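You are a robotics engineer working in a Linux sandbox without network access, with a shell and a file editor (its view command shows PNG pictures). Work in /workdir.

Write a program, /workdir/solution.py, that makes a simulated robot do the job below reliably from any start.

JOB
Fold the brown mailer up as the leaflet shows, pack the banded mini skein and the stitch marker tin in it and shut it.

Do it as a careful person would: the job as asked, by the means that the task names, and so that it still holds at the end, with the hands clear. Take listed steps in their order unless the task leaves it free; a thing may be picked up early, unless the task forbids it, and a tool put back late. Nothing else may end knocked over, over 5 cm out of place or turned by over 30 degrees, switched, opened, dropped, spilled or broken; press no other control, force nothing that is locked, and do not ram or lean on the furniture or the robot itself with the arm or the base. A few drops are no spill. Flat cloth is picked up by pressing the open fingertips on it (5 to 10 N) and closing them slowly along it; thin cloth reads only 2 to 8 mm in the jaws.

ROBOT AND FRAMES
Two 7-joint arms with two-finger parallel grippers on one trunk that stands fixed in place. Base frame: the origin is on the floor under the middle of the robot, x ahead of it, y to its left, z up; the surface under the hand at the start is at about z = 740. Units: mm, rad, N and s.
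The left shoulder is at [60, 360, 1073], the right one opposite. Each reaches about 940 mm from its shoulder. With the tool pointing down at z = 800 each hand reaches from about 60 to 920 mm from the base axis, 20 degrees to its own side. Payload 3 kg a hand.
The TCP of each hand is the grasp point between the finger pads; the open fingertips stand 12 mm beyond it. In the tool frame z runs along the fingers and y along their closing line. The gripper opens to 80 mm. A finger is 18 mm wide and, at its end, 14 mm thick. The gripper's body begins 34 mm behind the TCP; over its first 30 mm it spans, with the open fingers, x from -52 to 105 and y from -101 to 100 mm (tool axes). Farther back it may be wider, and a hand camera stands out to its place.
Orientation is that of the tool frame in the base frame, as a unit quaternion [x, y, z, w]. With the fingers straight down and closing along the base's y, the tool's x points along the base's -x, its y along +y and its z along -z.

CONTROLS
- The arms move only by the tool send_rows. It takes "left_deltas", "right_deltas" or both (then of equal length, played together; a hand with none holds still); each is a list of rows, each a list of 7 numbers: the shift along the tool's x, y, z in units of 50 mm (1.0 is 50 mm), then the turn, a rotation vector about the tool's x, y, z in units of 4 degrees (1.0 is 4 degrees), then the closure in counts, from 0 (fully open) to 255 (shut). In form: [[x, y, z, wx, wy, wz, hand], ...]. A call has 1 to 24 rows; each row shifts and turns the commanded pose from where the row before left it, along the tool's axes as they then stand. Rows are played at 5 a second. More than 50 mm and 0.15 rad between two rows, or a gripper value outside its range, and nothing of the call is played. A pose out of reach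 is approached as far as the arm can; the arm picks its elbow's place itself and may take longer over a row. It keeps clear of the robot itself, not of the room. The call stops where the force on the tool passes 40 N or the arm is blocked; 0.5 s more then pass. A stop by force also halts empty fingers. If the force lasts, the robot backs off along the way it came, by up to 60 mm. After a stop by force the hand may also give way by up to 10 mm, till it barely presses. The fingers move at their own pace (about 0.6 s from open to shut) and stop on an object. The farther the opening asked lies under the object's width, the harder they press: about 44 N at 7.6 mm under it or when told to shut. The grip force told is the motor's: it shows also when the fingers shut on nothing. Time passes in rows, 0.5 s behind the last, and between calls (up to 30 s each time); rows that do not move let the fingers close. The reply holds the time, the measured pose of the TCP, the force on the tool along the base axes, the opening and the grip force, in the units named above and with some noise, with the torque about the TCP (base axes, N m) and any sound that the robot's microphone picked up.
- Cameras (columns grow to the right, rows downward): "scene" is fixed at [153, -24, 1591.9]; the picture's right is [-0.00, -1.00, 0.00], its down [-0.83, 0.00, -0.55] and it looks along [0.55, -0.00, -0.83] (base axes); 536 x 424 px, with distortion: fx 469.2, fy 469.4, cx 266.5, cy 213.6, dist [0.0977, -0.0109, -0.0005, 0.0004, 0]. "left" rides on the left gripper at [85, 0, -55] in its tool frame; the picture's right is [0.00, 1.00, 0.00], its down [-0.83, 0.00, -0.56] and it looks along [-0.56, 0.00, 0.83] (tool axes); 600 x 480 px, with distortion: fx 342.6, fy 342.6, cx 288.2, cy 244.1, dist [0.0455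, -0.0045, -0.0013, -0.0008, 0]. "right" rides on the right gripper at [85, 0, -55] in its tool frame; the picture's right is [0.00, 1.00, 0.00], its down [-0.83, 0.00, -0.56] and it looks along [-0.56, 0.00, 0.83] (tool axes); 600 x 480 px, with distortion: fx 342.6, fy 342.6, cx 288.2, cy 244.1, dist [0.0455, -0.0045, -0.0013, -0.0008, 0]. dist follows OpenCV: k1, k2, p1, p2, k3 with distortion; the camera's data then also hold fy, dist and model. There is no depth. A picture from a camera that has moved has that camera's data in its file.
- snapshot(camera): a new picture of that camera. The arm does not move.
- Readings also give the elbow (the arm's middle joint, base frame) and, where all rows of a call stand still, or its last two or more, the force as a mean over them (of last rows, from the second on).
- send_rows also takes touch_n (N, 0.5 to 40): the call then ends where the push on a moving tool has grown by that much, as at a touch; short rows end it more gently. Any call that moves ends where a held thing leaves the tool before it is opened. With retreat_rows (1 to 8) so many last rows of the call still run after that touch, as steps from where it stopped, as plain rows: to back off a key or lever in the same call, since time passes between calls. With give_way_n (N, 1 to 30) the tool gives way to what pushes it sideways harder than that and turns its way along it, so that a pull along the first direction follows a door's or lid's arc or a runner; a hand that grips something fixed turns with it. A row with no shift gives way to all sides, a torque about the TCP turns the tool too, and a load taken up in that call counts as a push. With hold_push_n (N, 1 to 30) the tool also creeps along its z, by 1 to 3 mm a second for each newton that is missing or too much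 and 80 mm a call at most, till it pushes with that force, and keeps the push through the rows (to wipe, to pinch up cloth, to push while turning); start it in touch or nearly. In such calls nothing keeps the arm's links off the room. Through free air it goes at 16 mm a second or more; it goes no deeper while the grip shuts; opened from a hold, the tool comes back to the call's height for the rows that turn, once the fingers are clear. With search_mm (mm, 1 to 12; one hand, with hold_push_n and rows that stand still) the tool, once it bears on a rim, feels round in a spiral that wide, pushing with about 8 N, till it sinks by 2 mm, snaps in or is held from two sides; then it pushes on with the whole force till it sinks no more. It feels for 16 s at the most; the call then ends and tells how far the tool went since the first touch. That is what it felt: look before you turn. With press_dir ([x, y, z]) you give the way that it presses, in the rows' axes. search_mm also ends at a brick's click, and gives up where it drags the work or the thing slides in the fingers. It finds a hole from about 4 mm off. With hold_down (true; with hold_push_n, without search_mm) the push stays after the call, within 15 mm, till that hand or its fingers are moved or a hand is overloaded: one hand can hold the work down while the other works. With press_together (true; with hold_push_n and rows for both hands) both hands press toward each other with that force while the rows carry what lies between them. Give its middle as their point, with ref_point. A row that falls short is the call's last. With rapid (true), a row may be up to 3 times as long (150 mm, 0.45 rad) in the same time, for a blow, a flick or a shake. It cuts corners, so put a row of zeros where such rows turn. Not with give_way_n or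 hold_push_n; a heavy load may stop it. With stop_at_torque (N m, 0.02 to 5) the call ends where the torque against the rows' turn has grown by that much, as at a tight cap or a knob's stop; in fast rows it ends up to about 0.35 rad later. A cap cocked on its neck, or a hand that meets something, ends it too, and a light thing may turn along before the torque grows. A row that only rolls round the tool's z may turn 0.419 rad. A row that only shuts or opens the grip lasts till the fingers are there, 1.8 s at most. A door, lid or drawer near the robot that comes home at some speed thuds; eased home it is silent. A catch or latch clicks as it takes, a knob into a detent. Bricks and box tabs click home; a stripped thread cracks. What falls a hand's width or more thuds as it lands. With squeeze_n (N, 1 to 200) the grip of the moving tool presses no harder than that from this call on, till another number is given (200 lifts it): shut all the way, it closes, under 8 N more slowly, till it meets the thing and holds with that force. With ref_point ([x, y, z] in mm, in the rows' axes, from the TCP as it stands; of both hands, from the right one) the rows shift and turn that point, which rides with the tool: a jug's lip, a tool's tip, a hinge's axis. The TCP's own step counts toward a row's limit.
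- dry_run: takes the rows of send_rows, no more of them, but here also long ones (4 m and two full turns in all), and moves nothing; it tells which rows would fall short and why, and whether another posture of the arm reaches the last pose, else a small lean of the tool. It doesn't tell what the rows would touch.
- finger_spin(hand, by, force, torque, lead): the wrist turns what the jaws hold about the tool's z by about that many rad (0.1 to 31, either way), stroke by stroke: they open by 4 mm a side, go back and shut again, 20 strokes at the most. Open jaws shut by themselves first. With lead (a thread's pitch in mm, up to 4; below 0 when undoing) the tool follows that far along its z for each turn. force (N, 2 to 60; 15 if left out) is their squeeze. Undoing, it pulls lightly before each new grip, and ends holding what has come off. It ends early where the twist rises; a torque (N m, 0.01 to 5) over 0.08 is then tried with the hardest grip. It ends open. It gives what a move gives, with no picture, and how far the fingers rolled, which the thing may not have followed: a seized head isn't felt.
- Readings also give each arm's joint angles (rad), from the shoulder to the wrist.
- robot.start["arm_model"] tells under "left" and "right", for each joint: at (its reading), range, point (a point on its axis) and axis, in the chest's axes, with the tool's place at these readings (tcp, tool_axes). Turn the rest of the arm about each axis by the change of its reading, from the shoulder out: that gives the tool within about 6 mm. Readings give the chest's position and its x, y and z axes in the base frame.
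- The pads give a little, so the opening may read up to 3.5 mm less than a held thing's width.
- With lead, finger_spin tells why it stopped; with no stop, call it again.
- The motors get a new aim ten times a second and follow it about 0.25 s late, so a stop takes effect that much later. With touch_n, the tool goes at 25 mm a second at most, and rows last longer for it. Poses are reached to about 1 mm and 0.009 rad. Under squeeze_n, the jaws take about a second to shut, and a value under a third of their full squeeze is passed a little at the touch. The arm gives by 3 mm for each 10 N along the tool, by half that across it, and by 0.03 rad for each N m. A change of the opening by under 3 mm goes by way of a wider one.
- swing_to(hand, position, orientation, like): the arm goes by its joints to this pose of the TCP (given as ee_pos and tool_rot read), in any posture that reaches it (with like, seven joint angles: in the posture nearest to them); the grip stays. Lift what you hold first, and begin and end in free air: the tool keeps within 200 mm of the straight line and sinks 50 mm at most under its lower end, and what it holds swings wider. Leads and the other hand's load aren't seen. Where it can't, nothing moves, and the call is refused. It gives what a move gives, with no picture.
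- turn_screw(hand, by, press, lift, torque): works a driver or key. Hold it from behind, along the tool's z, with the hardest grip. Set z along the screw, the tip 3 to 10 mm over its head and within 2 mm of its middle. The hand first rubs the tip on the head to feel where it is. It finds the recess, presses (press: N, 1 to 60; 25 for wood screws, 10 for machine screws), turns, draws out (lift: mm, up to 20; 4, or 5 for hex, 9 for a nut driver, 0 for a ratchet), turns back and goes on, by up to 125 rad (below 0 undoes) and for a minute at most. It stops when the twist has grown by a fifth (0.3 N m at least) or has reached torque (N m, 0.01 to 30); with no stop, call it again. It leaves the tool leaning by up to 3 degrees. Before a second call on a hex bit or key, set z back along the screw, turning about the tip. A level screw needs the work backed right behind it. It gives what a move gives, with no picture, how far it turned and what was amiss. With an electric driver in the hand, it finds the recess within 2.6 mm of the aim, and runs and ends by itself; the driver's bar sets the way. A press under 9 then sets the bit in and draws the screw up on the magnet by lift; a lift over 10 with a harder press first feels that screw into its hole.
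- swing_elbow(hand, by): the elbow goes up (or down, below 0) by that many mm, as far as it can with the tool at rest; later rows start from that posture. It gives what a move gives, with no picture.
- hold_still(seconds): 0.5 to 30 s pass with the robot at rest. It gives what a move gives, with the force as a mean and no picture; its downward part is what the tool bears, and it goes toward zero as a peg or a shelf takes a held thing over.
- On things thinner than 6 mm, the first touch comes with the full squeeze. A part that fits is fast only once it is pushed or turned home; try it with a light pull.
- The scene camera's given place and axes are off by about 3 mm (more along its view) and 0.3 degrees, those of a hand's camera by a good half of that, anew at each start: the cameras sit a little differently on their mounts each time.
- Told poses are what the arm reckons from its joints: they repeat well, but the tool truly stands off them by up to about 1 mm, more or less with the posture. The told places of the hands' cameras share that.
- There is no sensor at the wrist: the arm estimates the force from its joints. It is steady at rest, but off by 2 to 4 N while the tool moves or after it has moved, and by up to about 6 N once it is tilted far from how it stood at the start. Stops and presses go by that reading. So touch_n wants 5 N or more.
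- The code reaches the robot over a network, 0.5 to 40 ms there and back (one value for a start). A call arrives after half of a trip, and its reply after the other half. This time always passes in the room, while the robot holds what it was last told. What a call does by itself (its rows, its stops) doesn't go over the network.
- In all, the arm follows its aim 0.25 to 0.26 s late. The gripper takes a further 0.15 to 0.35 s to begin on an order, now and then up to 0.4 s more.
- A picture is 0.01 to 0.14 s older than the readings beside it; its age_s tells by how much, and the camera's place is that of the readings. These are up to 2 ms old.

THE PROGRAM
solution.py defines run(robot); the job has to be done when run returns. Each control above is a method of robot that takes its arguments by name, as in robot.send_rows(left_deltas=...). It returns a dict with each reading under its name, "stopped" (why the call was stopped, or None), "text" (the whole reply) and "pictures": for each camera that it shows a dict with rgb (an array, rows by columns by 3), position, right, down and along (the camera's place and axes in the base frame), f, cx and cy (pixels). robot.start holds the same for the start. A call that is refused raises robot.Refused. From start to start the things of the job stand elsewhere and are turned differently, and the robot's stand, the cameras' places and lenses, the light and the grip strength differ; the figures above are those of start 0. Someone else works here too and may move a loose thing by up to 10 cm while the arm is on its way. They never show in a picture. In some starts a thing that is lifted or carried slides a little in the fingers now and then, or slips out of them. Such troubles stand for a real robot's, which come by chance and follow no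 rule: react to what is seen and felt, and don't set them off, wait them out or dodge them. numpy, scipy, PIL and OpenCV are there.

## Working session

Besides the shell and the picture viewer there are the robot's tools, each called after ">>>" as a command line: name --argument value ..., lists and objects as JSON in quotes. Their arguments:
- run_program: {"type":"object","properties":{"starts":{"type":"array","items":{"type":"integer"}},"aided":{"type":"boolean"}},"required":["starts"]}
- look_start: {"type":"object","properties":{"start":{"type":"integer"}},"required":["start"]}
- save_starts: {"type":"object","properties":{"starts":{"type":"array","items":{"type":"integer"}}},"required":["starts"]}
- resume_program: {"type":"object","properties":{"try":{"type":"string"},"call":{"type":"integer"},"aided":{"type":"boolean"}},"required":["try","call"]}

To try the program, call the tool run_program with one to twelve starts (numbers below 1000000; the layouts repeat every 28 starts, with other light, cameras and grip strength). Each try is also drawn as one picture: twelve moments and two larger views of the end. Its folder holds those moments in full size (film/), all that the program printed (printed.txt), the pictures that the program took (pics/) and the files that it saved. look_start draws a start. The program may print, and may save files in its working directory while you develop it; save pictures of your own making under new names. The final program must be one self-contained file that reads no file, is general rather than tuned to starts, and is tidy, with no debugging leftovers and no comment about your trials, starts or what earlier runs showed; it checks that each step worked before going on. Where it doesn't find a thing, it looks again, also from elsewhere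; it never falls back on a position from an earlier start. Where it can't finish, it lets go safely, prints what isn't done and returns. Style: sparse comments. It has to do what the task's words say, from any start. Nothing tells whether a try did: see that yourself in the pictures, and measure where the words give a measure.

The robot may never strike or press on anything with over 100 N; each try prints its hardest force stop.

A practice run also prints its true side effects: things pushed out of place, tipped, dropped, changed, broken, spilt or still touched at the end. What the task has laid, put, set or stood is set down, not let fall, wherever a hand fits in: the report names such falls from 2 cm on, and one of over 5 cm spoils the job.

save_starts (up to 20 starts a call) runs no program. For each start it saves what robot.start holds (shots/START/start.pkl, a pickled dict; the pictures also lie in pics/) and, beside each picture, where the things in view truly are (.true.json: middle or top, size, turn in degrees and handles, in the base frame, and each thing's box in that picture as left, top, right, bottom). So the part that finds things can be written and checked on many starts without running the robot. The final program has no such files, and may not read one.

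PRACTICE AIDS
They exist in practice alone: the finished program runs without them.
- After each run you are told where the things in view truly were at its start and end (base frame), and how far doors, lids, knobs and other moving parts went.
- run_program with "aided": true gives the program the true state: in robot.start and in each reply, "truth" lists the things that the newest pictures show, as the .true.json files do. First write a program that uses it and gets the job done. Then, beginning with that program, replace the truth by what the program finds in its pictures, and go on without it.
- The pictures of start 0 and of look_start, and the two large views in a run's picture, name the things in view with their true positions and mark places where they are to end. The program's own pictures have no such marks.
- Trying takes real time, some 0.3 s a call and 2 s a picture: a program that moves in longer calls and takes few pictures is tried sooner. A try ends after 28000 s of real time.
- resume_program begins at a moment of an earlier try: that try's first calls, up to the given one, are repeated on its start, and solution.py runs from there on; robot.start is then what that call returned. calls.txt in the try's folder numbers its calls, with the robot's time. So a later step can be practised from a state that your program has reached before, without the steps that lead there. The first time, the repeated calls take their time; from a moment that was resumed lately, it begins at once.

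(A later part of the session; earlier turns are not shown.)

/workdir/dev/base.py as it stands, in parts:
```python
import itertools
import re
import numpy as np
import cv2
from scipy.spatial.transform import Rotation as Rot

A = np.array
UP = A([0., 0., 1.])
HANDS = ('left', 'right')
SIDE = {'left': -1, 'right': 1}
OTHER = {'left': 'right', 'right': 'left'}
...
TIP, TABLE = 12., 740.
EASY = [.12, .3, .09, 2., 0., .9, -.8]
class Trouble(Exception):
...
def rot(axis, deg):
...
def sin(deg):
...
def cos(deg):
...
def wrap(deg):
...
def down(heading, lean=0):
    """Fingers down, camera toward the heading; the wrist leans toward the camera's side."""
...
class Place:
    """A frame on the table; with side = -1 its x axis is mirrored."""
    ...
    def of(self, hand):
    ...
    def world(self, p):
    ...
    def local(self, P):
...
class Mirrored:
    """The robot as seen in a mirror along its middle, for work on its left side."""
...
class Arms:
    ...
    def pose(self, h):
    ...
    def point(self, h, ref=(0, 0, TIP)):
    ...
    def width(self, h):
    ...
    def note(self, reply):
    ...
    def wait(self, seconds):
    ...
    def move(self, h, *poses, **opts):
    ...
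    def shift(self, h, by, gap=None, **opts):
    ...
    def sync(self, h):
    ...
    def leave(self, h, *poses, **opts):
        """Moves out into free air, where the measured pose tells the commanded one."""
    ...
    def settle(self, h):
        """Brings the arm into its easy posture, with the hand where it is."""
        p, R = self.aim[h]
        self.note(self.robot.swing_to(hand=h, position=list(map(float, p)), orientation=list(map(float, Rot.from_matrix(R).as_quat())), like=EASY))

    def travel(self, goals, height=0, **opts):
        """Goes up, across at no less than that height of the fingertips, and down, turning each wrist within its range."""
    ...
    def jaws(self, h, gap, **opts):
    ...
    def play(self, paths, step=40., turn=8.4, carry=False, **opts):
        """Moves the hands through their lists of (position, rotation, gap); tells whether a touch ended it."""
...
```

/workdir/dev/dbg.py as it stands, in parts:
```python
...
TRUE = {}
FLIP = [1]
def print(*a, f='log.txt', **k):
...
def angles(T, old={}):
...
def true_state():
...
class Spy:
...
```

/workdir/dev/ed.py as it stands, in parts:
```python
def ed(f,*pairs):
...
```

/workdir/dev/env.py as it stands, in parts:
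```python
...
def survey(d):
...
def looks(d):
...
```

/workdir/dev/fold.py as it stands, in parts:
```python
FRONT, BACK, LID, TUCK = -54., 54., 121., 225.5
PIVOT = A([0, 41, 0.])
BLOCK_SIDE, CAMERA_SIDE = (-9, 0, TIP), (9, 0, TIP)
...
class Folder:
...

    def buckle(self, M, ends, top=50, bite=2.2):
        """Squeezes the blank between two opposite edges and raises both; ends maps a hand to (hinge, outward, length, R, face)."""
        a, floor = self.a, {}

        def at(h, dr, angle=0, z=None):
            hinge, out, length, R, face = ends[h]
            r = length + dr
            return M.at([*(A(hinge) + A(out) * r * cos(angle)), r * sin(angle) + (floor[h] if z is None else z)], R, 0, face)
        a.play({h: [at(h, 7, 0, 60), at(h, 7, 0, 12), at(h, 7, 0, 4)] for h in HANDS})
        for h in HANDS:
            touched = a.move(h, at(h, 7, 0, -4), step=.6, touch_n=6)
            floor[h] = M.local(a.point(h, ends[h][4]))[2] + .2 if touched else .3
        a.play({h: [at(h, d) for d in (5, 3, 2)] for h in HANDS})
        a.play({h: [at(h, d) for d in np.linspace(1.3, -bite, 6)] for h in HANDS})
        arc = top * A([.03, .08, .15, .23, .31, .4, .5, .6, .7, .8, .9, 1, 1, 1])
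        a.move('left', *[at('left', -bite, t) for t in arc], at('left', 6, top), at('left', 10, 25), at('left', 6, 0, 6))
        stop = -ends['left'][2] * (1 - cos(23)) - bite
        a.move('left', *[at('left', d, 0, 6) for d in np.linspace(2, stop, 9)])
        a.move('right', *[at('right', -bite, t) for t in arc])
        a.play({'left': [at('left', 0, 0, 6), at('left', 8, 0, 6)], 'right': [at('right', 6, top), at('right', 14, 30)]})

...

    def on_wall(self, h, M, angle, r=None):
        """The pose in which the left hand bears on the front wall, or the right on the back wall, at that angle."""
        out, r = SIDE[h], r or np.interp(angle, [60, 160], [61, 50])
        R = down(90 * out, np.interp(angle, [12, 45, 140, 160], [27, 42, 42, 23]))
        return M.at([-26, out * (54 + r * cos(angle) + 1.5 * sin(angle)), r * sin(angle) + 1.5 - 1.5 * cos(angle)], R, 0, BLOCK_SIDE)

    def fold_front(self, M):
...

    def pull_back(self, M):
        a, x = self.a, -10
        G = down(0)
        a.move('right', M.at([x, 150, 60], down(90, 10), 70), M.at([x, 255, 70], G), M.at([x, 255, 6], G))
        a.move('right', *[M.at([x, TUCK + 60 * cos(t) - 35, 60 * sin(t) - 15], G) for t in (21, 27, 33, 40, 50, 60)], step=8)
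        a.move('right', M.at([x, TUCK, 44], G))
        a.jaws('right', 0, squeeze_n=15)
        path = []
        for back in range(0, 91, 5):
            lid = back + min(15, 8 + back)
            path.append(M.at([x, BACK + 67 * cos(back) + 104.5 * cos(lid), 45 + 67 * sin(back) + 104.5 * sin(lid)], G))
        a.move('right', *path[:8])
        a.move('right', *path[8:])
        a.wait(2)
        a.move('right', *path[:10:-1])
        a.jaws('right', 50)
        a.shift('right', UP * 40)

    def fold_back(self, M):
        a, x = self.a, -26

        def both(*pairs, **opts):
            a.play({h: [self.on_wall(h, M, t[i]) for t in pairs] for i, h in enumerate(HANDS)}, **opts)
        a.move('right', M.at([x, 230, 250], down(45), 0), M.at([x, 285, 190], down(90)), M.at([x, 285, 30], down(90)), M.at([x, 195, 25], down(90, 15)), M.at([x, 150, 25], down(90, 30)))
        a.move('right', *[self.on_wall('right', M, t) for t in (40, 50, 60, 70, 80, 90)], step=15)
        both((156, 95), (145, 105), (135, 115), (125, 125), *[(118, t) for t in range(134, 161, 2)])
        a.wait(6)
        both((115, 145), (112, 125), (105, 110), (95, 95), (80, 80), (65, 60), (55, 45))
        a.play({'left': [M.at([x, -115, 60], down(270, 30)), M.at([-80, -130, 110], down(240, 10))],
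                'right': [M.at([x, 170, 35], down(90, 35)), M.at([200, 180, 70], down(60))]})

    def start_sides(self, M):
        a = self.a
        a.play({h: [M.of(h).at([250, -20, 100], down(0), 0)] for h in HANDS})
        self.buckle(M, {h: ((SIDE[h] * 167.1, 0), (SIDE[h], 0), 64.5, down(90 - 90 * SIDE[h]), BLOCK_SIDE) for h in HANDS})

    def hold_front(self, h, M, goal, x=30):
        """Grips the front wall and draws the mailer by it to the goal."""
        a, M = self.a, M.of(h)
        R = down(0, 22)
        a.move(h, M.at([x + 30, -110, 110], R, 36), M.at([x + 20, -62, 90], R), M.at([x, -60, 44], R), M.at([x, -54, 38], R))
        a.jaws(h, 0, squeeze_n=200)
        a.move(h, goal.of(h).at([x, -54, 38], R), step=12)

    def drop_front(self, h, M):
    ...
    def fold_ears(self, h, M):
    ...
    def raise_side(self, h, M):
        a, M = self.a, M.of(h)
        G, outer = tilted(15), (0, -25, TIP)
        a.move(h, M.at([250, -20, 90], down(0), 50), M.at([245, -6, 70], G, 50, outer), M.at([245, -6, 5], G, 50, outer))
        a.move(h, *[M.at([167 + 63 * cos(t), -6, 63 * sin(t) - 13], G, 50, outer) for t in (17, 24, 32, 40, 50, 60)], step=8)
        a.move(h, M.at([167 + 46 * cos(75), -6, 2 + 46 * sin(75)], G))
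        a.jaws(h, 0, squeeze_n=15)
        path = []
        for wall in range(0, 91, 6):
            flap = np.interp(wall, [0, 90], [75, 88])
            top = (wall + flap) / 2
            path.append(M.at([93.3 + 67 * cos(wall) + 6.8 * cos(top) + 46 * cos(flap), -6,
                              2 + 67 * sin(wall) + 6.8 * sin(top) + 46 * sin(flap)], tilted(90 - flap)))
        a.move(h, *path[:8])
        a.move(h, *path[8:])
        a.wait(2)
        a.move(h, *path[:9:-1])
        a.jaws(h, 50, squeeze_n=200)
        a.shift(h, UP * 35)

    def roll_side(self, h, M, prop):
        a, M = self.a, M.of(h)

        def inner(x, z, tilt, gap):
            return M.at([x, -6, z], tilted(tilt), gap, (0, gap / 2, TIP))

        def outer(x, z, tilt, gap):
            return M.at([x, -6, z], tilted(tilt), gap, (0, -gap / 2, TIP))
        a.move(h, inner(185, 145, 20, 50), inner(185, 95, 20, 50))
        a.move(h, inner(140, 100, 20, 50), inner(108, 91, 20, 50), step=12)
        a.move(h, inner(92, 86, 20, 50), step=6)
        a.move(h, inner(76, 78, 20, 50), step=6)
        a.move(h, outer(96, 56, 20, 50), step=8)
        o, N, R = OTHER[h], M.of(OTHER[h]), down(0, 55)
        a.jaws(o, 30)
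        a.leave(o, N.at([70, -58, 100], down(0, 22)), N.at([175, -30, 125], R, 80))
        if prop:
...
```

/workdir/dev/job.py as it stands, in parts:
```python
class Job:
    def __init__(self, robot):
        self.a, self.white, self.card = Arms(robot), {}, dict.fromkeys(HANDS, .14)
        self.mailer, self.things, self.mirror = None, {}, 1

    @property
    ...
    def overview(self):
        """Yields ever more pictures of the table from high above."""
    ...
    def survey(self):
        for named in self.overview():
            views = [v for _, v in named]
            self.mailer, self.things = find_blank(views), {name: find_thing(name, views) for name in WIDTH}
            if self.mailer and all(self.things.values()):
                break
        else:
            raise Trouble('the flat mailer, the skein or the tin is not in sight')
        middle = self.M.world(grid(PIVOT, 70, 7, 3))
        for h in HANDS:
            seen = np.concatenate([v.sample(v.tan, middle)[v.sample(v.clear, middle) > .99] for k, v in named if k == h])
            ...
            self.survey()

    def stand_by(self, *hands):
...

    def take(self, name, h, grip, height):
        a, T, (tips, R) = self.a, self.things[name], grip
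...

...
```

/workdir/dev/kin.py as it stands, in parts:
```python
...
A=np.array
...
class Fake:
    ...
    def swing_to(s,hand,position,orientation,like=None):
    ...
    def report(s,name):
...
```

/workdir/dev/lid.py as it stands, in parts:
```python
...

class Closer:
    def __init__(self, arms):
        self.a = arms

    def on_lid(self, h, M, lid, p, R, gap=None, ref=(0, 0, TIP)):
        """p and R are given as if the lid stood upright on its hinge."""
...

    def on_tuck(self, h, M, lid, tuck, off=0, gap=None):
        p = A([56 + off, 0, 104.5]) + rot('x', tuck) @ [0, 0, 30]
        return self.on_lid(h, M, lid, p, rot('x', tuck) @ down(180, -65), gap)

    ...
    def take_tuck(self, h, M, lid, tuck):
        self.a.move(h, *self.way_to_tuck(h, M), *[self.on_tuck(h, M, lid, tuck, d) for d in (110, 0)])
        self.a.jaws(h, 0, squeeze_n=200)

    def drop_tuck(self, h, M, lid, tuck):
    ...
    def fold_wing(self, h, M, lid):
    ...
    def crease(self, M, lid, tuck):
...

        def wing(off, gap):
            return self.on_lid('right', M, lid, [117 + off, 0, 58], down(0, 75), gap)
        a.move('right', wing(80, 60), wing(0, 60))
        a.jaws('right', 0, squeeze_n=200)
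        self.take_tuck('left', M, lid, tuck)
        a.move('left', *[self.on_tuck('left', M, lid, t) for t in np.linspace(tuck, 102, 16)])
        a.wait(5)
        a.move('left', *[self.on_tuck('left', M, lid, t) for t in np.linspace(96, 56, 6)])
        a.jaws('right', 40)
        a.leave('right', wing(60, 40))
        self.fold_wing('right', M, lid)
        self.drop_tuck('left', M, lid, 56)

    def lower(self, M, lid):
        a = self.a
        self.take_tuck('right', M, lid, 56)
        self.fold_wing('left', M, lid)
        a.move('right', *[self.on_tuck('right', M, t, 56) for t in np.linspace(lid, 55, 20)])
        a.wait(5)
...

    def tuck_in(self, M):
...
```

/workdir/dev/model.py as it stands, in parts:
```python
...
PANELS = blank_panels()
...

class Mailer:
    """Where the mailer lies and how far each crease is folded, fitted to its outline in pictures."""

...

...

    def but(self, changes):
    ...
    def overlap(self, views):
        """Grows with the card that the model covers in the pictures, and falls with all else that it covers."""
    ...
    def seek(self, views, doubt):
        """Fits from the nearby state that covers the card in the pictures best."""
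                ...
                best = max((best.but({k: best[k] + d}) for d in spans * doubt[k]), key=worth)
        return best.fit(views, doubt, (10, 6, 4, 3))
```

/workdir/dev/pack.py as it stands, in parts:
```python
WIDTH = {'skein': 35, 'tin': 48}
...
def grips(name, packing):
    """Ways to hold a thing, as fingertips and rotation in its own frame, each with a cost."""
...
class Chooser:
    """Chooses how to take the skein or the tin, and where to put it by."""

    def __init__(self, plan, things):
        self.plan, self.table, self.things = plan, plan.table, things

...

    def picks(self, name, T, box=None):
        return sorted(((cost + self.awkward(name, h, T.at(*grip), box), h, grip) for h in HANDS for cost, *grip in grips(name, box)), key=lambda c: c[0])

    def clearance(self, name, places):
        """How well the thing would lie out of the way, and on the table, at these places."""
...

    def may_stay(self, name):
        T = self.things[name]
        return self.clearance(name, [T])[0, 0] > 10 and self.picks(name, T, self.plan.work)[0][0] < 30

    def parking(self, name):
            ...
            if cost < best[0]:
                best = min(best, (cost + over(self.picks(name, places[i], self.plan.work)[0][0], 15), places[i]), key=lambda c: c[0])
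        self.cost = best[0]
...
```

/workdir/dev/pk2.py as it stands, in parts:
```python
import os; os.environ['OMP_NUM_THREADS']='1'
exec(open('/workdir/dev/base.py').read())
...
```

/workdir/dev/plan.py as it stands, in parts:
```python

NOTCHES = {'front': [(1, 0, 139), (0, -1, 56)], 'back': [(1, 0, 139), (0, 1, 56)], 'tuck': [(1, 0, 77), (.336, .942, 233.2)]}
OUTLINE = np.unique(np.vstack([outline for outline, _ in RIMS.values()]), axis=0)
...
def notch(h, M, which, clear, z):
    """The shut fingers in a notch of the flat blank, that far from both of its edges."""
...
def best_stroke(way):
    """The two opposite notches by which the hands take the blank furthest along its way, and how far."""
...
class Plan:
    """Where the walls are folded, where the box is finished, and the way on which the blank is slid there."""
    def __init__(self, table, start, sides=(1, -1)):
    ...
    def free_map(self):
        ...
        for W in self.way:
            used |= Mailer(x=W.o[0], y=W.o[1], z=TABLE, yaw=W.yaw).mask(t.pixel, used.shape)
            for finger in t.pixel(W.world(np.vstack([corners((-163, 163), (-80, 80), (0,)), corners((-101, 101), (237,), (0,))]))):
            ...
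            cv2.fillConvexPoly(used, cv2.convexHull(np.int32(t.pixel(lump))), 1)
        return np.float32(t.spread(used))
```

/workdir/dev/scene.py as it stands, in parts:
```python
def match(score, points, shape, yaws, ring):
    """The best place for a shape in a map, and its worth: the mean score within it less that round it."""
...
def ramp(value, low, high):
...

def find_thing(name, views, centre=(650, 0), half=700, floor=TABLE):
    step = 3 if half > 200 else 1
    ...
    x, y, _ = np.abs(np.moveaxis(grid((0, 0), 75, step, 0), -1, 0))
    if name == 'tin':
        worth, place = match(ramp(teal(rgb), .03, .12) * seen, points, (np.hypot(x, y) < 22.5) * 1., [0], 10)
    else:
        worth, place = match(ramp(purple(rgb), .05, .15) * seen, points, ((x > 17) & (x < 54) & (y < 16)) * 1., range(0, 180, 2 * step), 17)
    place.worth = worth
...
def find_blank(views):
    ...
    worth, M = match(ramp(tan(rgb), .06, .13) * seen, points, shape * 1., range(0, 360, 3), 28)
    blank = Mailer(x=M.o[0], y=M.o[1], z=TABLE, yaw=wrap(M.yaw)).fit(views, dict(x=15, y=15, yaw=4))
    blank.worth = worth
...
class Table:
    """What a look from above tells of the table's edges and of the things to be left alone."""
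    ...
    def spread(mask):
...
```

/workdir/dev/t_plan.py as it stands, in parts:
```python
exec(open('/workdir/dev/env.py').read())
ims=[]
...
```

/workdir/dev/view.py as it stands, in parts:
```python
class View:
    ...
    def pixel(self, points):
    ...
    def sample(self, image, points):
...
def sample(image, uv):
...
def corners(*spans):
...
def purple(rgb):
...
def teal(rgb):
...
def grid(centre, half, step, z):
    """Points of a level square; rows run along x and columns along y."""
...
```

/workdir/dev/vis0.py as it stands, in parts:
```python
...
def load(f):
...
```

```bash
cd /workdir/dev; cat ed.py; python3 - <<'E'
from ed import ed
ed('plan.py',"'tuck': [(1, 0, 77),","'tuck': [(1, 0, 82.2),",
"""        return np.float32(t.spread(used))
""","""        return np.float32(t.spread(used))

    def shrink_to(self, box):
        t = self.table
        lump = t.pixel(box.world(corners((-160, 160), (-90, 140), (0,))))
        self.free = np.float32(t.spread(cv2.fillConvexPoly(np.zeros(t.distance.shape, np.uint8), cv2.convexHull(np.int32(lump)), 1)))
""")
ed('pack.py',"""    def may_stay(self, name):
        T = self.things[name]
        return self.clearance(name, [T])[0, 0] > 10 and self.picks(name, T, self.plan.work)[0][0] < 30
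""","""    def in_the_way(self, name):
        return self.clearance(name, [self.things[name]])[0, 0] < 10
""")
s=open('fold.py').read()
a=s.index("    def buckle("); b=s.index("    def on_wall(")
s=s[:a]+'''    def buckle(self, M, ends, raised, top=50, bite=2.2):
        """Lifts two opposite flaps off the table by their edges; ends maps a hand to (hinge, outward, length, R, face)."""
        a, floor = self.a, dict.fromkeys(HANDS, 6)

        def at(h, dr, angle=0, z=None):
            hinge, out, length, R, face = ends[h]
            r = length + dr
            return M.at([*(A(hinge) + A(out) * r * cos(angle)), r * sin(angle) + (floor[h] if z is None else z)], R, 0, face)
        flat = [h for h in HANDS if raised[h] < LIFTED]
        a.play({h: [at(h, 9, 0, 60), at(h, 9, 0, 12), at(h, 9, 0, 4)] for h in HANDS})
        for h in flat:
            touched = a.move(h, at(h, 9, 0, -4), step=.6, touch_n=6)
            floor[h] = M.local(a.point(h, ends[h][4]))[2] + .2 if touched else .3
        for h in flat:
            stop = {k: -ends[k][2] * (1 - cos(1.15 * raised[k])) - bite for k in HANDS}
            a.play({k: [at(k, d) for d in (9, 6, 4, *np.linspace(2.5, stop[k], 9))] for k in HANDS})
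            arc = top * A([.03, .08, .15, .23, .31, .4, .5, .6, .7, .8, .9, 1, 1, 1])
            a.move(h, *[at(h, -bite, t) for t in arc], at(h, 6, top), at(h, 12, 25), at(h, 9, 0, 6))
            floor[h], raised = 6, {**raised, h: 20}
        a.play({h: [at(h, 9), at(h, 12, 0, 45)] for h in HANDS})

    def start_walls(self, M, front, tuck):
        ends = {'left': ((-26, FRONT), (0, -1), 67.5, down(270), BLOCK_SIDE),
                'right': ((-26, TUCK), (0, 1), 58.5, down(270), CAMERA_SIDE)}
        self.a.play({'left': [M.at([-150, -140, 120], down(230), 0)], 'right': [M.at([80, 250, 120], down(300), 0)]})
        self.buckle(M, ends, {'left': front, 'right': tuck})

    def pinch(self, h, squeeze=200):
        if not 1.2 < self.a.jaws(h, 0, squeeze_n=squeeze) < 5:
            raise Trouble('the card is not between the fingers')

    def scoop(self, h, at, angles, gap):
        """Stands a lifted flap up with one finger, brings the other up to it and grips it."""
        self.a.move(h, *[at(t, gap) for t in angles], step=8)
        self.a.move(h, *[at(angles[-1], g) for g in range(gap - 6, 13, -6)])

'''+s[b:]
open('fold.py','w').write(s)
ed('fold.py',"PIVOT = A","LIFTED = 10\nPIVOT = A",
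"""        a.move('right', *[M.at([x, TUCK + 60 * cos(t) - 35, 60 * sin(t) - 15], G) for t in (21, 27, 33, 40, 50, 60)], step=8)
        a.move('right', M.at([x, TUCK, 44], G))
        a.jaws('right', 0, squeeze_n=15)
""","""        self.scoop('right', lambda t, gap: M.at([x, TUCK + 61 * cos(t) - gap / 2, 60 * sin(t) - 15], G, gap), (21, 27, 33, 40, 50, 60, 72, 82), 70)
""",
"""range(gap - 6, 13, -6)])
""","""range(gap - 6, 13, -6)])
        self.pinch(h, 15)
""",
"M.at([x, 285, 190], down(90)), M.at([x, 285, 30], down(90))","M.at([x, 295, 190], down(90)), M.at([x, 295, 30], down(90))",
"""        both((156, 95), (145, 105), (135, 115), (125, 125), *[(118, t) for t in range(134, 161, 2)])
""","""        both((front, 95), (min(front, 135), 115), (125, 125), (118, 134))
        both(*[(118, t) for t in range(136, 161, 2)], touch_n=25)
""",
"def fold_back(self, M):","def fold_back(self, M, front):",
"""    def start_sides(self, M):""","""    def start_sides(self, M, raised):""",
"BLOCK_SIDE) for h in HANDS})","BLOCK_SIDE) for h in HANDS}, raised)",
"""        a.jaws(h, 0, squeeze_n=200)
        a.move(h, goal.of""","""        self.pinch(h)
        a.move(h, goal.of""",
"""        a.move(h, *[M.at([167 + 63 * cos(t), -6, 63 * sin(t) - 13], G, 50, outer) for t in (17, 24, 32, 40, 50, 60)], step=8)
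        a.move(h, M.at([167 + 46 * cos(75), -6, 2 + 46 * sin(75)], G))
        a.jaws(h, 0, squeeze_n=15)
""","""        self.scoop(h, lambda t, gap: M.at([167 + 63 * cos(t), -6, 63 * sin(t) - 13], G, gap, (0, -gap / 2, TIP)), (17, 24, 32, 40, 50, 60, 72), 50)
""",
"a.move(h, inner(185, 145, 20, 50), inner(185, 95, 20, 50))","a.move(h, inner(215, 145, 20, 50), inner(215, 95, 20, 50), inner(185, 95, 20, 50))",
"""    def pull_back(self, M):""","""    def prop_front(self, M):
        self.a.move('left', M.at([-26, -145, 60], down(270, 20), 0), *[self.on_wall('left', M, t) for t in range(45, 96, 10)])

    def pull_back(self, M):""")
ed('lid.py',"class Closer:\n    def __init__(self, arms):\n        self.a = arms\n\n","class Closer(Folder):\n",
"""        p = A([56 + off, 0, 104.5]) + rot('x', tuck) @ [0, 0, 30]
        return self.on_lid(h, M, lid, p, rot('x', tuck) @ down(180, -65), gap)""",
"""        x, lean = (56, -65) if h == 'left' else (59, -80)
        p = A([x + off, 0, 104.5]) + rot('x', tuck) @ [0, 0, 30]
        return self.on_lid(h, M, lid, p, rot('x', tuck) @ down(180, lean), gap)""",
"        self.a.jaws(h, 0, squeeze_n=200)\n","        self.pinch(h)\n",
"        a.jaws('right', 0, squeeze_n=200)\n","        self.pinch('right')\n")
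E
cat > k5.py <<'E'
import os; os.environ['OMP_NUM_THREADS']='1'
exec(open('/workdir/dev/env.py').read())
import kin
for x,y in ((500,-150),(480,-50),(530,-50),(480,-250),(530,-250)):
    M=Place([x,y,740],-98); r=kin.Fake(); a=Arms(r)
    a.travel({h: M.of(h).at([188,-68,270], down(-20, 15), 80) for h in HANDS})
    for h in HANDS: a.settle(h)
    r.log=[]
    Closer(a).lower(M,-20); r.report('%d %d'%(x,y))
E
python3 k5.py
```

```text
def ed(f,*pairs):
    f='/workdir/dev/'+f; s=open(f).read()
    for a,b in zip(pairs[::2],pairs[1::2]):
        if s.count(a)!=1: print('!! %d matches in %s: %s'%(s.count(a),f,a[:70]))
        s=s.replace(a,b)
    open(f,'w').write(s)
500 -150      60s d=194 |l q3 0.2..0.3 q4 1.6..2.4 q5 0.6..1.5 q6 0.6..1.3 q7 -2.2..-1.2 v0.24 |r q3 -0.2..0.1 q4 2.3..2.8 q5 -0.1..1.7 q6 0.6..1.7 q7 -1.9..1.2 v0.27
480 -50       60s d=194 |l q3 -0.2..0.0 q4 1.8..2.6 q5 0.5..1.5 q6 0.7..1.5 q7 -2.3..-1.4 v0.23 |r q3 -0.1..0.2 q4 2.4..2.9 q5 -0.0..2.0 q6 0.5..1.6 q7 -2.0..1.4 v0.31
530 -50       60s d=194 |l q3 -0.0..0.2 q4 1.5..2.4 q5 0.6..1.4 q6 0.7..1.5 q7 -2.2..-1.4 v0.21 |r q3 -0.1..0.1 q4 2.3..2.7 q5 -0.0..2.0 q6 0.5..1.6 q7 -1.9..1.4 v0.31
480 -250      60s d=194 |l q3 0.4..0.6 q4 1.5..2.3 q5 0.4..1.4 q6 0.5..1.0 q7 -2.1..-1.0 v0.26 |r q3 -0.4..-0.0 q4 2.2..2.8 q5 -0.1..1.5 q6 0.6..1.8 q7 -1.9..1.1 v0.24
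530 -250      60s d=194 |l q3 0.4..0.7 q4 1.3..2.1 q5 0.4..1.1 q6 0.6..1.0 q7 -2.0..-1.0 v0.22 |r q3 -0.3..-0.1 q4 2.1..2.7 q5 -0.0..1.5 q6 0.6..1.8 q7 -1.8..1.1 v0.24
```

```bash
cd /workdir/dev; python3 - <<'E'
from ed import ed
s=open('job.py').read()
a=s.index("    def take(")
s=s[:a]+'''    def search(self, name):
        for named in self.overview():
            found = find_thing(name, [v for _, v in named])
            if found and not (np.abs(self.M.local(found.o)[:2]) < [95, 56]).all():
                self.things[name] = found
                break
        self.look()
        return name in self.things

    def take(self, name, h, grip, height):
        a, T, (tips, R) = self.a, self.things.pop(name), grip
        self.stand_by(OTHER[h])
        a.travel({h: T.at(tips + [0, 0, 55], R, 80)}, height)
        seen = find_thing(name, self.views(h), T.o, 150)
        if not seen:
            raise Trouble('the %s is no longer there' % name)
        seen = Place(seen.o, T.yaw + (name == 'skein') * wrap(2 * (seen.yaw - T.yaw)) / 2)
        if np.linalg.norm(seen.o - T.o) > 15 or abs(seen.yaw - T.yaw) > 15:
            self.things[name] = seen
            raise Trouble('the %s was moved' % name)
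        a.move(h, seen.at(tips + [0, 0, 30], R, WIDTH[name] + 14))
        if a.move(h, seen.at(tips, R), step=3, touch_n=9):
            raise Trouble('the fingers met something beside the %s' % name)
        a.move(h, *[seen.at(tips - [0, 0, 10 * abs(R[2, 1])], R, 0)] * 7, squeeze_n=20)
        self.load = name, h, a.aim[h]
        a.shift(h, UP * 15, step=8, carry=True)
        self.check_load()

    def check_load(self):
        name, h, _ = self.load
        if not WIDTH[name] * (.2 if name == 'skein' else .85) < self.a.width(h) < WIDTH[name] + 8:
            self.load = None
            raise Trouble('the %s is not in the fingers' % name)

    def set_down(self, p, R, height, spare=20):
        a, (name, h, _) = self.a, self.load
        a.travel({h: (p + UP * 25, R, None)}, height, step=25, carry=True)
        self.check_load()
        a.move(h, (p, R, None), step=3, touch_n=9, carry=True)
        self.load = None
        a.jaws(h, WIDTH[name] + spare, squeeze_n=200)
        a.leave(h, (p + UP * 25, R, None))

    def put_by(self, name, box=None):
        h, grip, spot = Chooser(self.plan, self.things, box).parking(name)
        self.take(name, h, grip, 270 if box else 130)
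        self.set_down(*spot.at(*grip)[:2], 270 if box else 42)
        self.things[name] = spot

    def slide(self, way):
        """Cages the flat blank between both hands and slides it as far along the way as they reach; returns the rest of the way."""
        a, (n, pair) = self.a, best_stroke(way)
        if n < 2:
            raise Trouble('the blank is out of reach')

        def cage(*stops, **opts):
            a.play({h: [notch(h, W, pair[h], clear, z) for W, clear, z in stops] for h in HANDS}, **opts)
        self.stand_by(*HANDS)
        a.travel({h: notch(h, way[0], pair[h], 8, 40) for h in HANDS}, 130)
        seen = self.mailer.fit(self.views(zoom=.4), dict(x=5, y=5, yaw=2))
        M, end = seen.place(), way[n - 1]
        if seen.share < .6 or np.linalg.norm(M.o - way[0].o) > 15:
            raise Trouble('the blank is not where it was')
        cage((M, 8, 32), (M, 8, 8), step=10)
        cage((M, 8, 2.5), step=1.5)
        for h in HANDS:
            a.sync(h)
        cage((M, 8, .8), step=.6)
        cage((M, 1, .8), (way[1], 1, .8), step=3)
        cage(*[(W, 1, .8) for W in way[1:n]], step=10)
        cage((end, 8, 3), (end, 8, 60))
        self.mailer = self.mailer.but(pose_of(end))
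        return way[n - 1:]

    def bring(self):
        """Clears the way and slides the blank to where the hands reach all round it."""
        self.survey()
        for name in WIDTH:
            if Chooser(self.plan, self.things).in_the_way(name):
                self.put_by(name)
        way = self.plan.way
        while len(way) > 1:
            way = self.slide(way)
        self.look()
        if np.linalg.norm(self.M.o - way[0].o) > 15 or abs(wrap(self.M.yaw - way[0].yaw)) > 6:
            raise Trouble('the blank did not follow the hands')

    def look(self, aim=()):
        """Looks at the mailer from both sides; aim holds what the last moves should have made of it."""
        a, M = self.a, self.M
        for turn in (0, 25):
            side = np.interp(M.o[0], [380, 500], [25, -20]) + turn
            a.travel({h: M.of(h).at([200 * cos(side), 200 * sin(side), 270 + turn], down(side, 15), 80) for h in HANDS})
            for h in HANDS:
                a.settle(h)
            self.seen = self.views()
            found = self.mailer.follow(self.seen, dict(aim))
            if found.share > .6:
                self.mailer = found
                return
        raise Trouble('the mailer cannot be made out in the pictures')

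    def share_inside(self, name, spot, half):
        points = self.M.world(grid(spot, half, 2, 20))
        return max(np.mean(TINT[name](v.sample(v.rgb, points)) * (np.abs(self.M.local(points)[..., 1]) < 50)) for v in self.seen)

    def packed(self, name):
        return self.share_inside(name, (0, 0), 80) > .01 or name in self.let_in and not self.search(name)

    def start_walls(self):
        Folder(self.a).start_walls(self.M, self.mailer['front'], self.mailer['tuck'])

    def walls(self):
        f, raised = Folder(self.a), self.mailer['back'] > 30
        if raised:
            f.prop_front(self.M)
        else:
            f.fold_front(self.M)
            f.pull_back(self.M)
        f.fold_back(self.M, 95 if raised else 156)

    def ears(self, h):
        f, M = Folder(self.a), self.plan.work
        f.hold_front(OTHER[h], self.M, M)
        self.mailer = self.mailer.but(pose_of(M))
        f.fold_ears(h, M)
        f.drop_front(OTHER[h], M)

    def start_sides(self):
        Folder(self.a).start_sides(self.M, {h: self.mailer[h + ' inner'] for h in HANDS})

    def side(self, h):
        f, M = Folder(self.a), self.plan.work
        f.hold_front(OTHER[h], self.M, M, 45)
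        self.mailer = self.mailer.but(pose_of(M))
        if self.mailer[h + ' outer'] < 30:
            f.raise_side(h, M)
        f.roll_side(h, M, not self.latched)
        self.latched.add(h)
        self.mailer = self.mailer.but({h + ' ' + part: 90 for part in ('outer', 'top', 'inner', 'front ear', 'back ear')})

    def pack(self, name):
        self.plan.shrink_to(self.M)
        if name not in self.things and not self.search(name):
            raise Trouble('the %s is not in sight' % name)
        a, M = self.a, self.M
        if Chooser(self.plan, self.things, M).picks(name, self.things[name], True)[0][0] > 30:
            self.put_by(name, M)
        _, h, (tips, R) = Chooser(self.plan, self.things, M).picks(name, self.things[name], True)[0]
        self.take(name, h, (tips, R), 270)
        if name == 'skein':
            ahead = R[0, 0] * tips[0] < 0
            p, R, _ = M.of(h if ahead else OTHER[h]).at([-48, 10, 70], rot('x', 38) @ rot('y', 20) @ down(-17 if ahead else 163))
        else:
            spot = min(corners(range(-32, 33, 8), (-22, -12, -2)), key=lambda s: self.share_inside('skein', s, 26) + self.share_inside('skein', s, 60))
            p, R, _ = M.at([*spot, 26], down(270))
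        a.travel({h: (M.world([SIDE[h] * 250, -50, 0]) + UP * (p[2] - TABLE + 90), R, None)}, 150, step=25, carry=True)
        a.move(h, (p + M.R @ [0, -20, 75], R, None), (p + UP * 25, R, None), step=20, carry=True)
        self.set_down(p, R, 0, 6)
        self.let_in.add(name)
        a.move(h, (p + M.R @ [0, -25, 110], R, None), (M.world([SIDE[h] * 150, -110, 260]), R, None))

    @property
    def lid(self):
        return self.mailer['lid'] + self.mailer['back'] - 90

    def crease(self):
        Closer(self.a).crease(self.M, self.lid, self.mailer['tuck'])

    def lower(self):
        Closer(self.a).lower(self.M, self.lid, self.mailer['left wing'])

    def shut(self):
        Closer(self.a).tuck_in(self.M)

    def let_go(self):
        """Sets down what is carried, opens both hands and lifts them clear."""
        a = self.a
        a.aim = {h: a.pose(h) for h in HANDS}
        if self.load:
            with suppress(Trouble):
                self.check_load()
                self.set_down(*self.load[2], 150)
        self.load = None
        for h in HANDS:
            with suppress(Trouble):
                a.jaws(h, min(a.width(h) + 24, 80), squeeze_n=200)
        for h in HANDS * 2:
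            p, R = a.aim[h]
            if p[2] < TABLE + 270:
                p = p - 70 * R[:, 2]
                with suppress(Trouble):
                    a.leave(h, (p, R, None), (A([*p[:2], TABLE + 290]), R, None), step=15)

    def tried(self, action):
        try:
            action()
            return True
        except Trouble as trouble:
            print('Hitch:', trouble)
            self.let_go()
            return False

    def steps(self):
        """Yields what is to be done, how, the crease angles that it should leave, and the test of it."""
        def past(angle, *creases):
            return lambda: all(self.mailer[c] > angle for c in creases)
        ears = {h: (h + ' front ear', h + ' back ear') for h in HANDS}
        yield 'lifting the front and back', self.start_walls, {'front': 20, 'tuck': 20}, past(LIFTED, 'front', 'tuck')
        yield ('folding the front and back', self.walls, {'front': 89, 'back': 83, 'lid': -16, 'tuck': 15, **dict.fromkeys(sum(ears.values(), ()), -13)},
               past(68, 'front', 'back'))
        for h in HANDS[::-1]:
            yield 'folding the ears in', partial(self.ears, h), {'back': 70, **dict(zip(ears[h], (93, 84)))}, past(68, *ears[h])
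        yield 'lifting the sides', self.start_sides, {'left inner': 17, 'right inner': 17}, past(LIFTED, 'left inner', 'right inner')
        for h in HANDS[::-1]:
            yield ('locking the sides', partial(self.side, h), dict.fromkeys(('back', h + ' outer', h + ' top', h + ' inner'), 90),
                   lambda: h in self.latched and self.mailer[h + ' outer'] > 75)
        for name in WIDTH:
            yield 'packing the ' + name, partial(self.pack, name), {}, partial(self.packed, name)
        yield 'creasing the flaps of the lid', self.crease, {'tuck': 56, 'right wing': 92}, lambda: past(42, 'tuck')() and past(75, 'right wing')()
        yield 'lowering the lid', self.lower, {'lid': 32, 'left wing': 92}, lambda: self.lid > 15 and past(75, 'left wing')()
        yield 'shutting the lid', self.shut, {'lid': 94, 'tuck': 86}, lambda: self.lid > 85

    def work(self):
        self.task = 'laying the blank out'
        if not any(self.tried(self.bring) for _ in range(6)):
            raise Trouble('it failed six times')
        for self.task, action, aim, done in self.steps():
            for _ in range(4):
                self.tried(action)
                self.look(aim)
                if done():
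                    break
            else:
                raise Trouble('it failed four times')


def run(robot):
    job = Job(robot)
    try:
        job.work()
        print('The mailer is folded, packed and shut.')
    except (Trouble, robot.Refused) as trouble:
        job.let_go()
        print('Not done: %s and all that follows it (%s).' % (job.task, trouble))
'''
open('job.py','w').write(s)
ed('job.py',"self.mailer, self.things, self.mirror = None, {}, 1\n","self.mailer = self.plan = self.seen = self.load = self.task = None\n        self.things, self.mirror, self.latched, self.let_in = {}, 1, set(), set()\n",
"""            self.mailer, self.things = find_blank(views), {name: find_thing(name, views) for name in WIDTH}
            if self.mailer and all(self.things.values()):""","""            self.mailer, self.things = find_blank(views), {name: T for name in WIDTH if (T := find_thing(name, views))}
            if self.mailer and len(self.things) == 2:""")
ed('base.py',"import re\n","import re\nfrom contextlib import suppress\nfrom functools import partial\n\n",
"""        self.note(self.robot.swing_to(hand=h, position=list(map(float, p)), orientation=list(map(float, Rot.from_matrix(R).as_quat())), like=EASY))
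""","""        with suppress(self.robot.Refused):
            self.note(self.robot.swing_to(hand=h, position=p.tolist(), orientation=Rot.from_matrix(R).as_quat().tolist(), like=EASY))
""")
ed('model.py',"""        return best.fit(views, doubt, (10, 6, 4, 3))
""","""        return best.fit(views, doubt, (10, 6, 4, 3))

    def follow(self, views, aim):
        \"\"\"The state after moves that may have got all the way to the aim, part of it or nowhere.\"\"\"
        doubt = {'x': 5, 'y': 5, 'yaw': 2, **({'back': 4, 'lid': 3, 'tuck': 3} if self['back'] > 30 else {}), **{k: 8 for k in aim if aim[k] != self[k]}}
        found = []
        for part, spread, bonus in ((1, 1, 120), (0, 1, 40), (.5, 3, 0)):
            guess = self.but({k: self[k] + part * (aim[k] - self[k]) for k in aim})
            fit = guess.seek(views, {k: d * spread for k, d in doubt.items()})
            found.append((fit.overlap(views) + bonus, fit))
        self.scores = [(round(s), round(f.share, 2)) for s, f in found]
        return max(found, key=lambda f: f[0])[1]
""","class Mailer:","def pose_of(place):\n    return dict(x=place.o[0], y=place.o[1], z=TABLE, yaw=wrap(place.yaw))\n\n\nclass Mailer:")
ed('scene.py',"""    if name == 'tin':
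        worth, place = match(ramp(teal(rgb), .03, .12) * seen, points, (np.hypot(x, y) < 22.5) * 1., [0], 10)
    else:
        worth, place = match(ramp(purple(rgb), .05, .15) * seen,""","""    if name == 'tin':
        worth, place = match(TINT[name](rgb) * seen, points, (np.hypot(x, y) < 22.5) * 1., [0], 10)
    else:
        worth, place = match(TINT[name](rgb) * seen,""",
"def find_thing(","TINT = {'skein': lambda rgb: ramp(purple(rgb), .05, .15), 'tin': lambda rgb: ramp(teal(rgb), .03, .12)}\n\n\ndef find_thing(",
"Mailer(x=M.o[0], y=M.o[1], z=TABLE, yaw=wrap(M.yaw))","Mailer(**pose_of(M))")
ed('plan.py',"Mailer(x=W.o[0], y=W.o[1], z=TABLE, yaw=W.yaw)","Mailer(**pose_of(W))")
ed('pack.py',"""plan, things):
        self.plan, self.table, self.things = plan, plan.table, things""","""plan, things, box=None):
        self.plan, self.table, self.things, self.box = plan, plan.table, things, box""",
"""    def picks(self, name, T, box=None):
""","""    def picks(self, name, T, packing=False):
        box = self.box or packing and self.plan.work
""","in grips(name, box)","in grips(name, packing)","self.picks(name, places[i], self.plan.work)","self.picks(name, places[i], True)")
ed('lid.py',"""        a.move('right', wing(80, 60), wing(0, 60))
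        self.pinch('right')
        self.take_tuck('left', M, lid, tuck)
        a.move('left', *[self.on_tuck('left', M, lid, t) for t in np.linspace(tuck, 102, 16)])
        a.wait(5)
        a.move('left', *[self.on_tuck('left', M, lid, t) for t in np.linspace(96, 56, 6)])
        a.jaws('right', 40)
        a.leave('right', wing(60, 40))
""","""        if tuck > 42:
            self.take_tuck('left', M, lid, 56)
        else:
            a.move('right', wing(80, 60), wing(0, 60))
            self.pinch('right')
            self.take_tuck('left', M, lid, tuck)
            a.move('left', *[self.on_tuck('left', M, lid, t) for t in np.linspace(tuck, 102, 16)])
            a.wait(5)
            a.move('left', *[self.on_tuck('left', M, lid, t) for t in np.linspace(96, 56, 6)])
            a.jaws('right', 40)
            a.leave('right', wing(60, 40))
""","def lower(self, M, lid):","def lower(self, M, lid, wing):",
"""        self.fold_wing('left', M, lid)
""","""        if wing < 75:
            self.fold_wing('left', M, lid)
""")
E
cat > e5.py <<'E'

import time, zlib, base64
SHOTS = []
_snap = Arms.snapshot
def _snapshot(self, h):
    s = _snap(self, h); SHOTS.append((h, s)); return s
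Arms.snapshot = _snapshot

def dump(job, kind, before, **k):
    with open('looks.pkl', 'ab') as fh:
        pickle.dump(dict(kind=kind, shots=list(SHOTS), white=job.white, card=job.card, before=before and before.state, true=true_state() if TRUE else None,
                         things={n: TRUE.get(n) for n in ('banded mini skein', 'stitch marker tin')}, flip=FLIP[0], **k), fh)
    del SHOTS[:]

Plain = Job
class Job(Plain):
    first = -1
    def views(self, *hands, **k):
        FLIP[0] = self.mirror
        if SHOTS: dump(self, 'other', self.mailer)
        return Plain.views(self, *hands, **k)
    def look(self, aim=()):
        old = self.mailer
        try: Plain.look(self, aim)
        finally:
            dump(self, 'look', old, expected=dict(aim))
            m = self.mailer
            if TRUE:
                T = m.but(true_state())
                print('LOOK', getattr(old, 'scores', ''), ' '.join('%.1f' % wrap(m[k] - T[k]) for k in ('x', 'y', 'yaw')), ' '.join('%s %.0f(%.0f)' % (k, m[k], T[k]) for k in PANELS if abs(m[k] - T[k]) > (12 if 'ear' in k else 4.5)))
            else: print('LOOK', getattr(old, 'scores', ''), ' '.join('%s %.0f' % (k, m[k]) for k in ['x', 'y', 'yaw', *aim]))
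    def steps(self):
        for i, s in enumerate(Plain.steps(self)):
            if i < self.first: continue
            if i > LAST: return
            print('STEP', i, s[0], 'after call', SPY.n)
            t, pl = self.plan.table, lambda P: (P.o, P.yaw)
            pickle.dump(dict(i=i, white=self.white, card=self.card, mirror=self.mirror, latched=self.latched, let_in=self.let_in, mailer=self.mailer.state, things={k: pl(v) for k, v in self.things.items()}, work=pl(self.plan.work),
                 edges=t.edges, distance=np.int16(np.clip(t.distance, -99, 99)), bare=np.int16(np.clip(t.bare, -99, 99))), open('state%d.pkl' % i, 'wb'))
            yield s
    def bring(self):
        if not STATE: return Plain.bring(self)
        s = pickle.loads(zlib.decompress(base64.b64decode(STATE)))
        for k in ('white', 'card', 'mirror', 'latched', 'let_in'): setattr(self, k, s[k])
        self.first, self.mailer, self.things = s['i'], Mailer(**s['mailer']), {k: Place(*v) for k, v in s['things'].items()}
        if self.mirror < 0: self.a = Arms(Mirrored(self.a.robot, self.a.last))
        self.plan = p = Plan.__new__(Plan); p.table = t = Table.__new__(Table); p.work = Place(*s['work'])
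        t.points, t.edges, t.distance, t.bare = grid((650, 0), 800, 4, TABLE), s['edges'], np.float32(s['distance']), np.float32(s['bare'])
        self.look()

_run = run
def run(robot):
    global SPY
    SPY = Spy(robot)
    try: _run(SPY)
    except Exception: print(traceback.format_exc())
    builtins.print(''.join(l[:150].rstrip() + '\n' for l in open('log.txt') if l.startswith(('Hitch', 'Not done', 'The mailer', 'Traceback'))))
E
cat > mk.sh <<'E'
cd /workdir/dev; cat base.py dbg.py view.py model.py fold.py lid.py scene.py plan.py pack.py job.py e5.py > ../solution.py
python3 - "$@" <<'P' >> ../solution.py
import sys,zlib,base64
a=sys.argv[1:]+['']*3
print('STATE = %r'%(base64.b64encode(zlib.compress(open('/workdir/runs/%s/state%s.pkl'%(a[0],a[1]),'rb').read())) if a[0] else None))
print('LAST =',a[2] or 99)
P
python3 -m py_compile ../solution.py; python3 -m pyflakes ../solution.py 2>/dev/null | grep -v redefinition
E
cat > t_rec.py <<'E'
exec(open('env.py').read())
for d in sys.argv[1:]:
    for i,L in enumerate(l for l in looks(d) if l['kind']=='look'):
        t0=time.time(); g=Mailer(**L['before']); m=g.follow(L['views'],L['expected']); T=m.but(L['true'])
        print(d[4:],i,'%.1fs'%(time.time()-t0),g.scores,' '.join('%.1f'%wrap(m[k]-T[k]) for k in ('x','y','yaw')),'|',' '.join('%s %.0f(%.0f)'%(k,m[k],T[k]) for k in PANELS if abs(m[k]-T[k])>4.5))
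E
sed -i 's/(round(s), round(f.share, 2)) for s, f in found/(int(s - found[0][0]), int(100 * f.share)) for s, f in found/' model.py
python3 t_rec.py 057_start7 057_start14; sh mk.sh
```

```text
start7 0 0.6s [(0, 88), (-80, 88), (-123, 88)] -0.4 1.7 -0.5 | 
start7 1 1.2s [(0, 91), (-82, 90), (-204, 91)] -0.4 0.8 -0.1 | 
start7 2 1.9s [(0, 90), (-5369, 28), (-86, 86)] -1.4 1.6 0.3 | 
start7 3 1.3s [(0, 87), (-404, 82), (-151, 89)] -0.3 0.5 0.0 | 
start7 4 1.4s [(0, 88), (-414, 84), (-109, 88)] -0.1 0.7 -0.1 | left back ear 96(83)
start7 5 1.6s [(0, 89), (-65, 88), (-110, 90)] -0.4 0.9 0.4 | 
start7 6 2.0s [(0, 87), (-2020, 70), (-314, 85)] -0.6 -0.1 0.1 | right back ear 84(90)
start7 7 2.0s [(0, 95), (-2085, 69), (-86, 97)] -0.2 1.2 -0.3 | left outer 97(90)
start7 8 1.2s [(0, 93), (-80, 93), (-69, 93)] -0.3 0.4 -0.2 | 
start7 9 1.3s [(0, 91), (-80, 91), (-110, 92)] -0.3 0.2 0.1 | 
start7 10 1.6s [(0, 96), (-202, 94), (-111, 97)] 0.1 0.6 -0.1 | 
start14 0 0.8s [(0, 14), (-80, 14), (8568, 33)] -6.8 -13.2 4.7 | 
```

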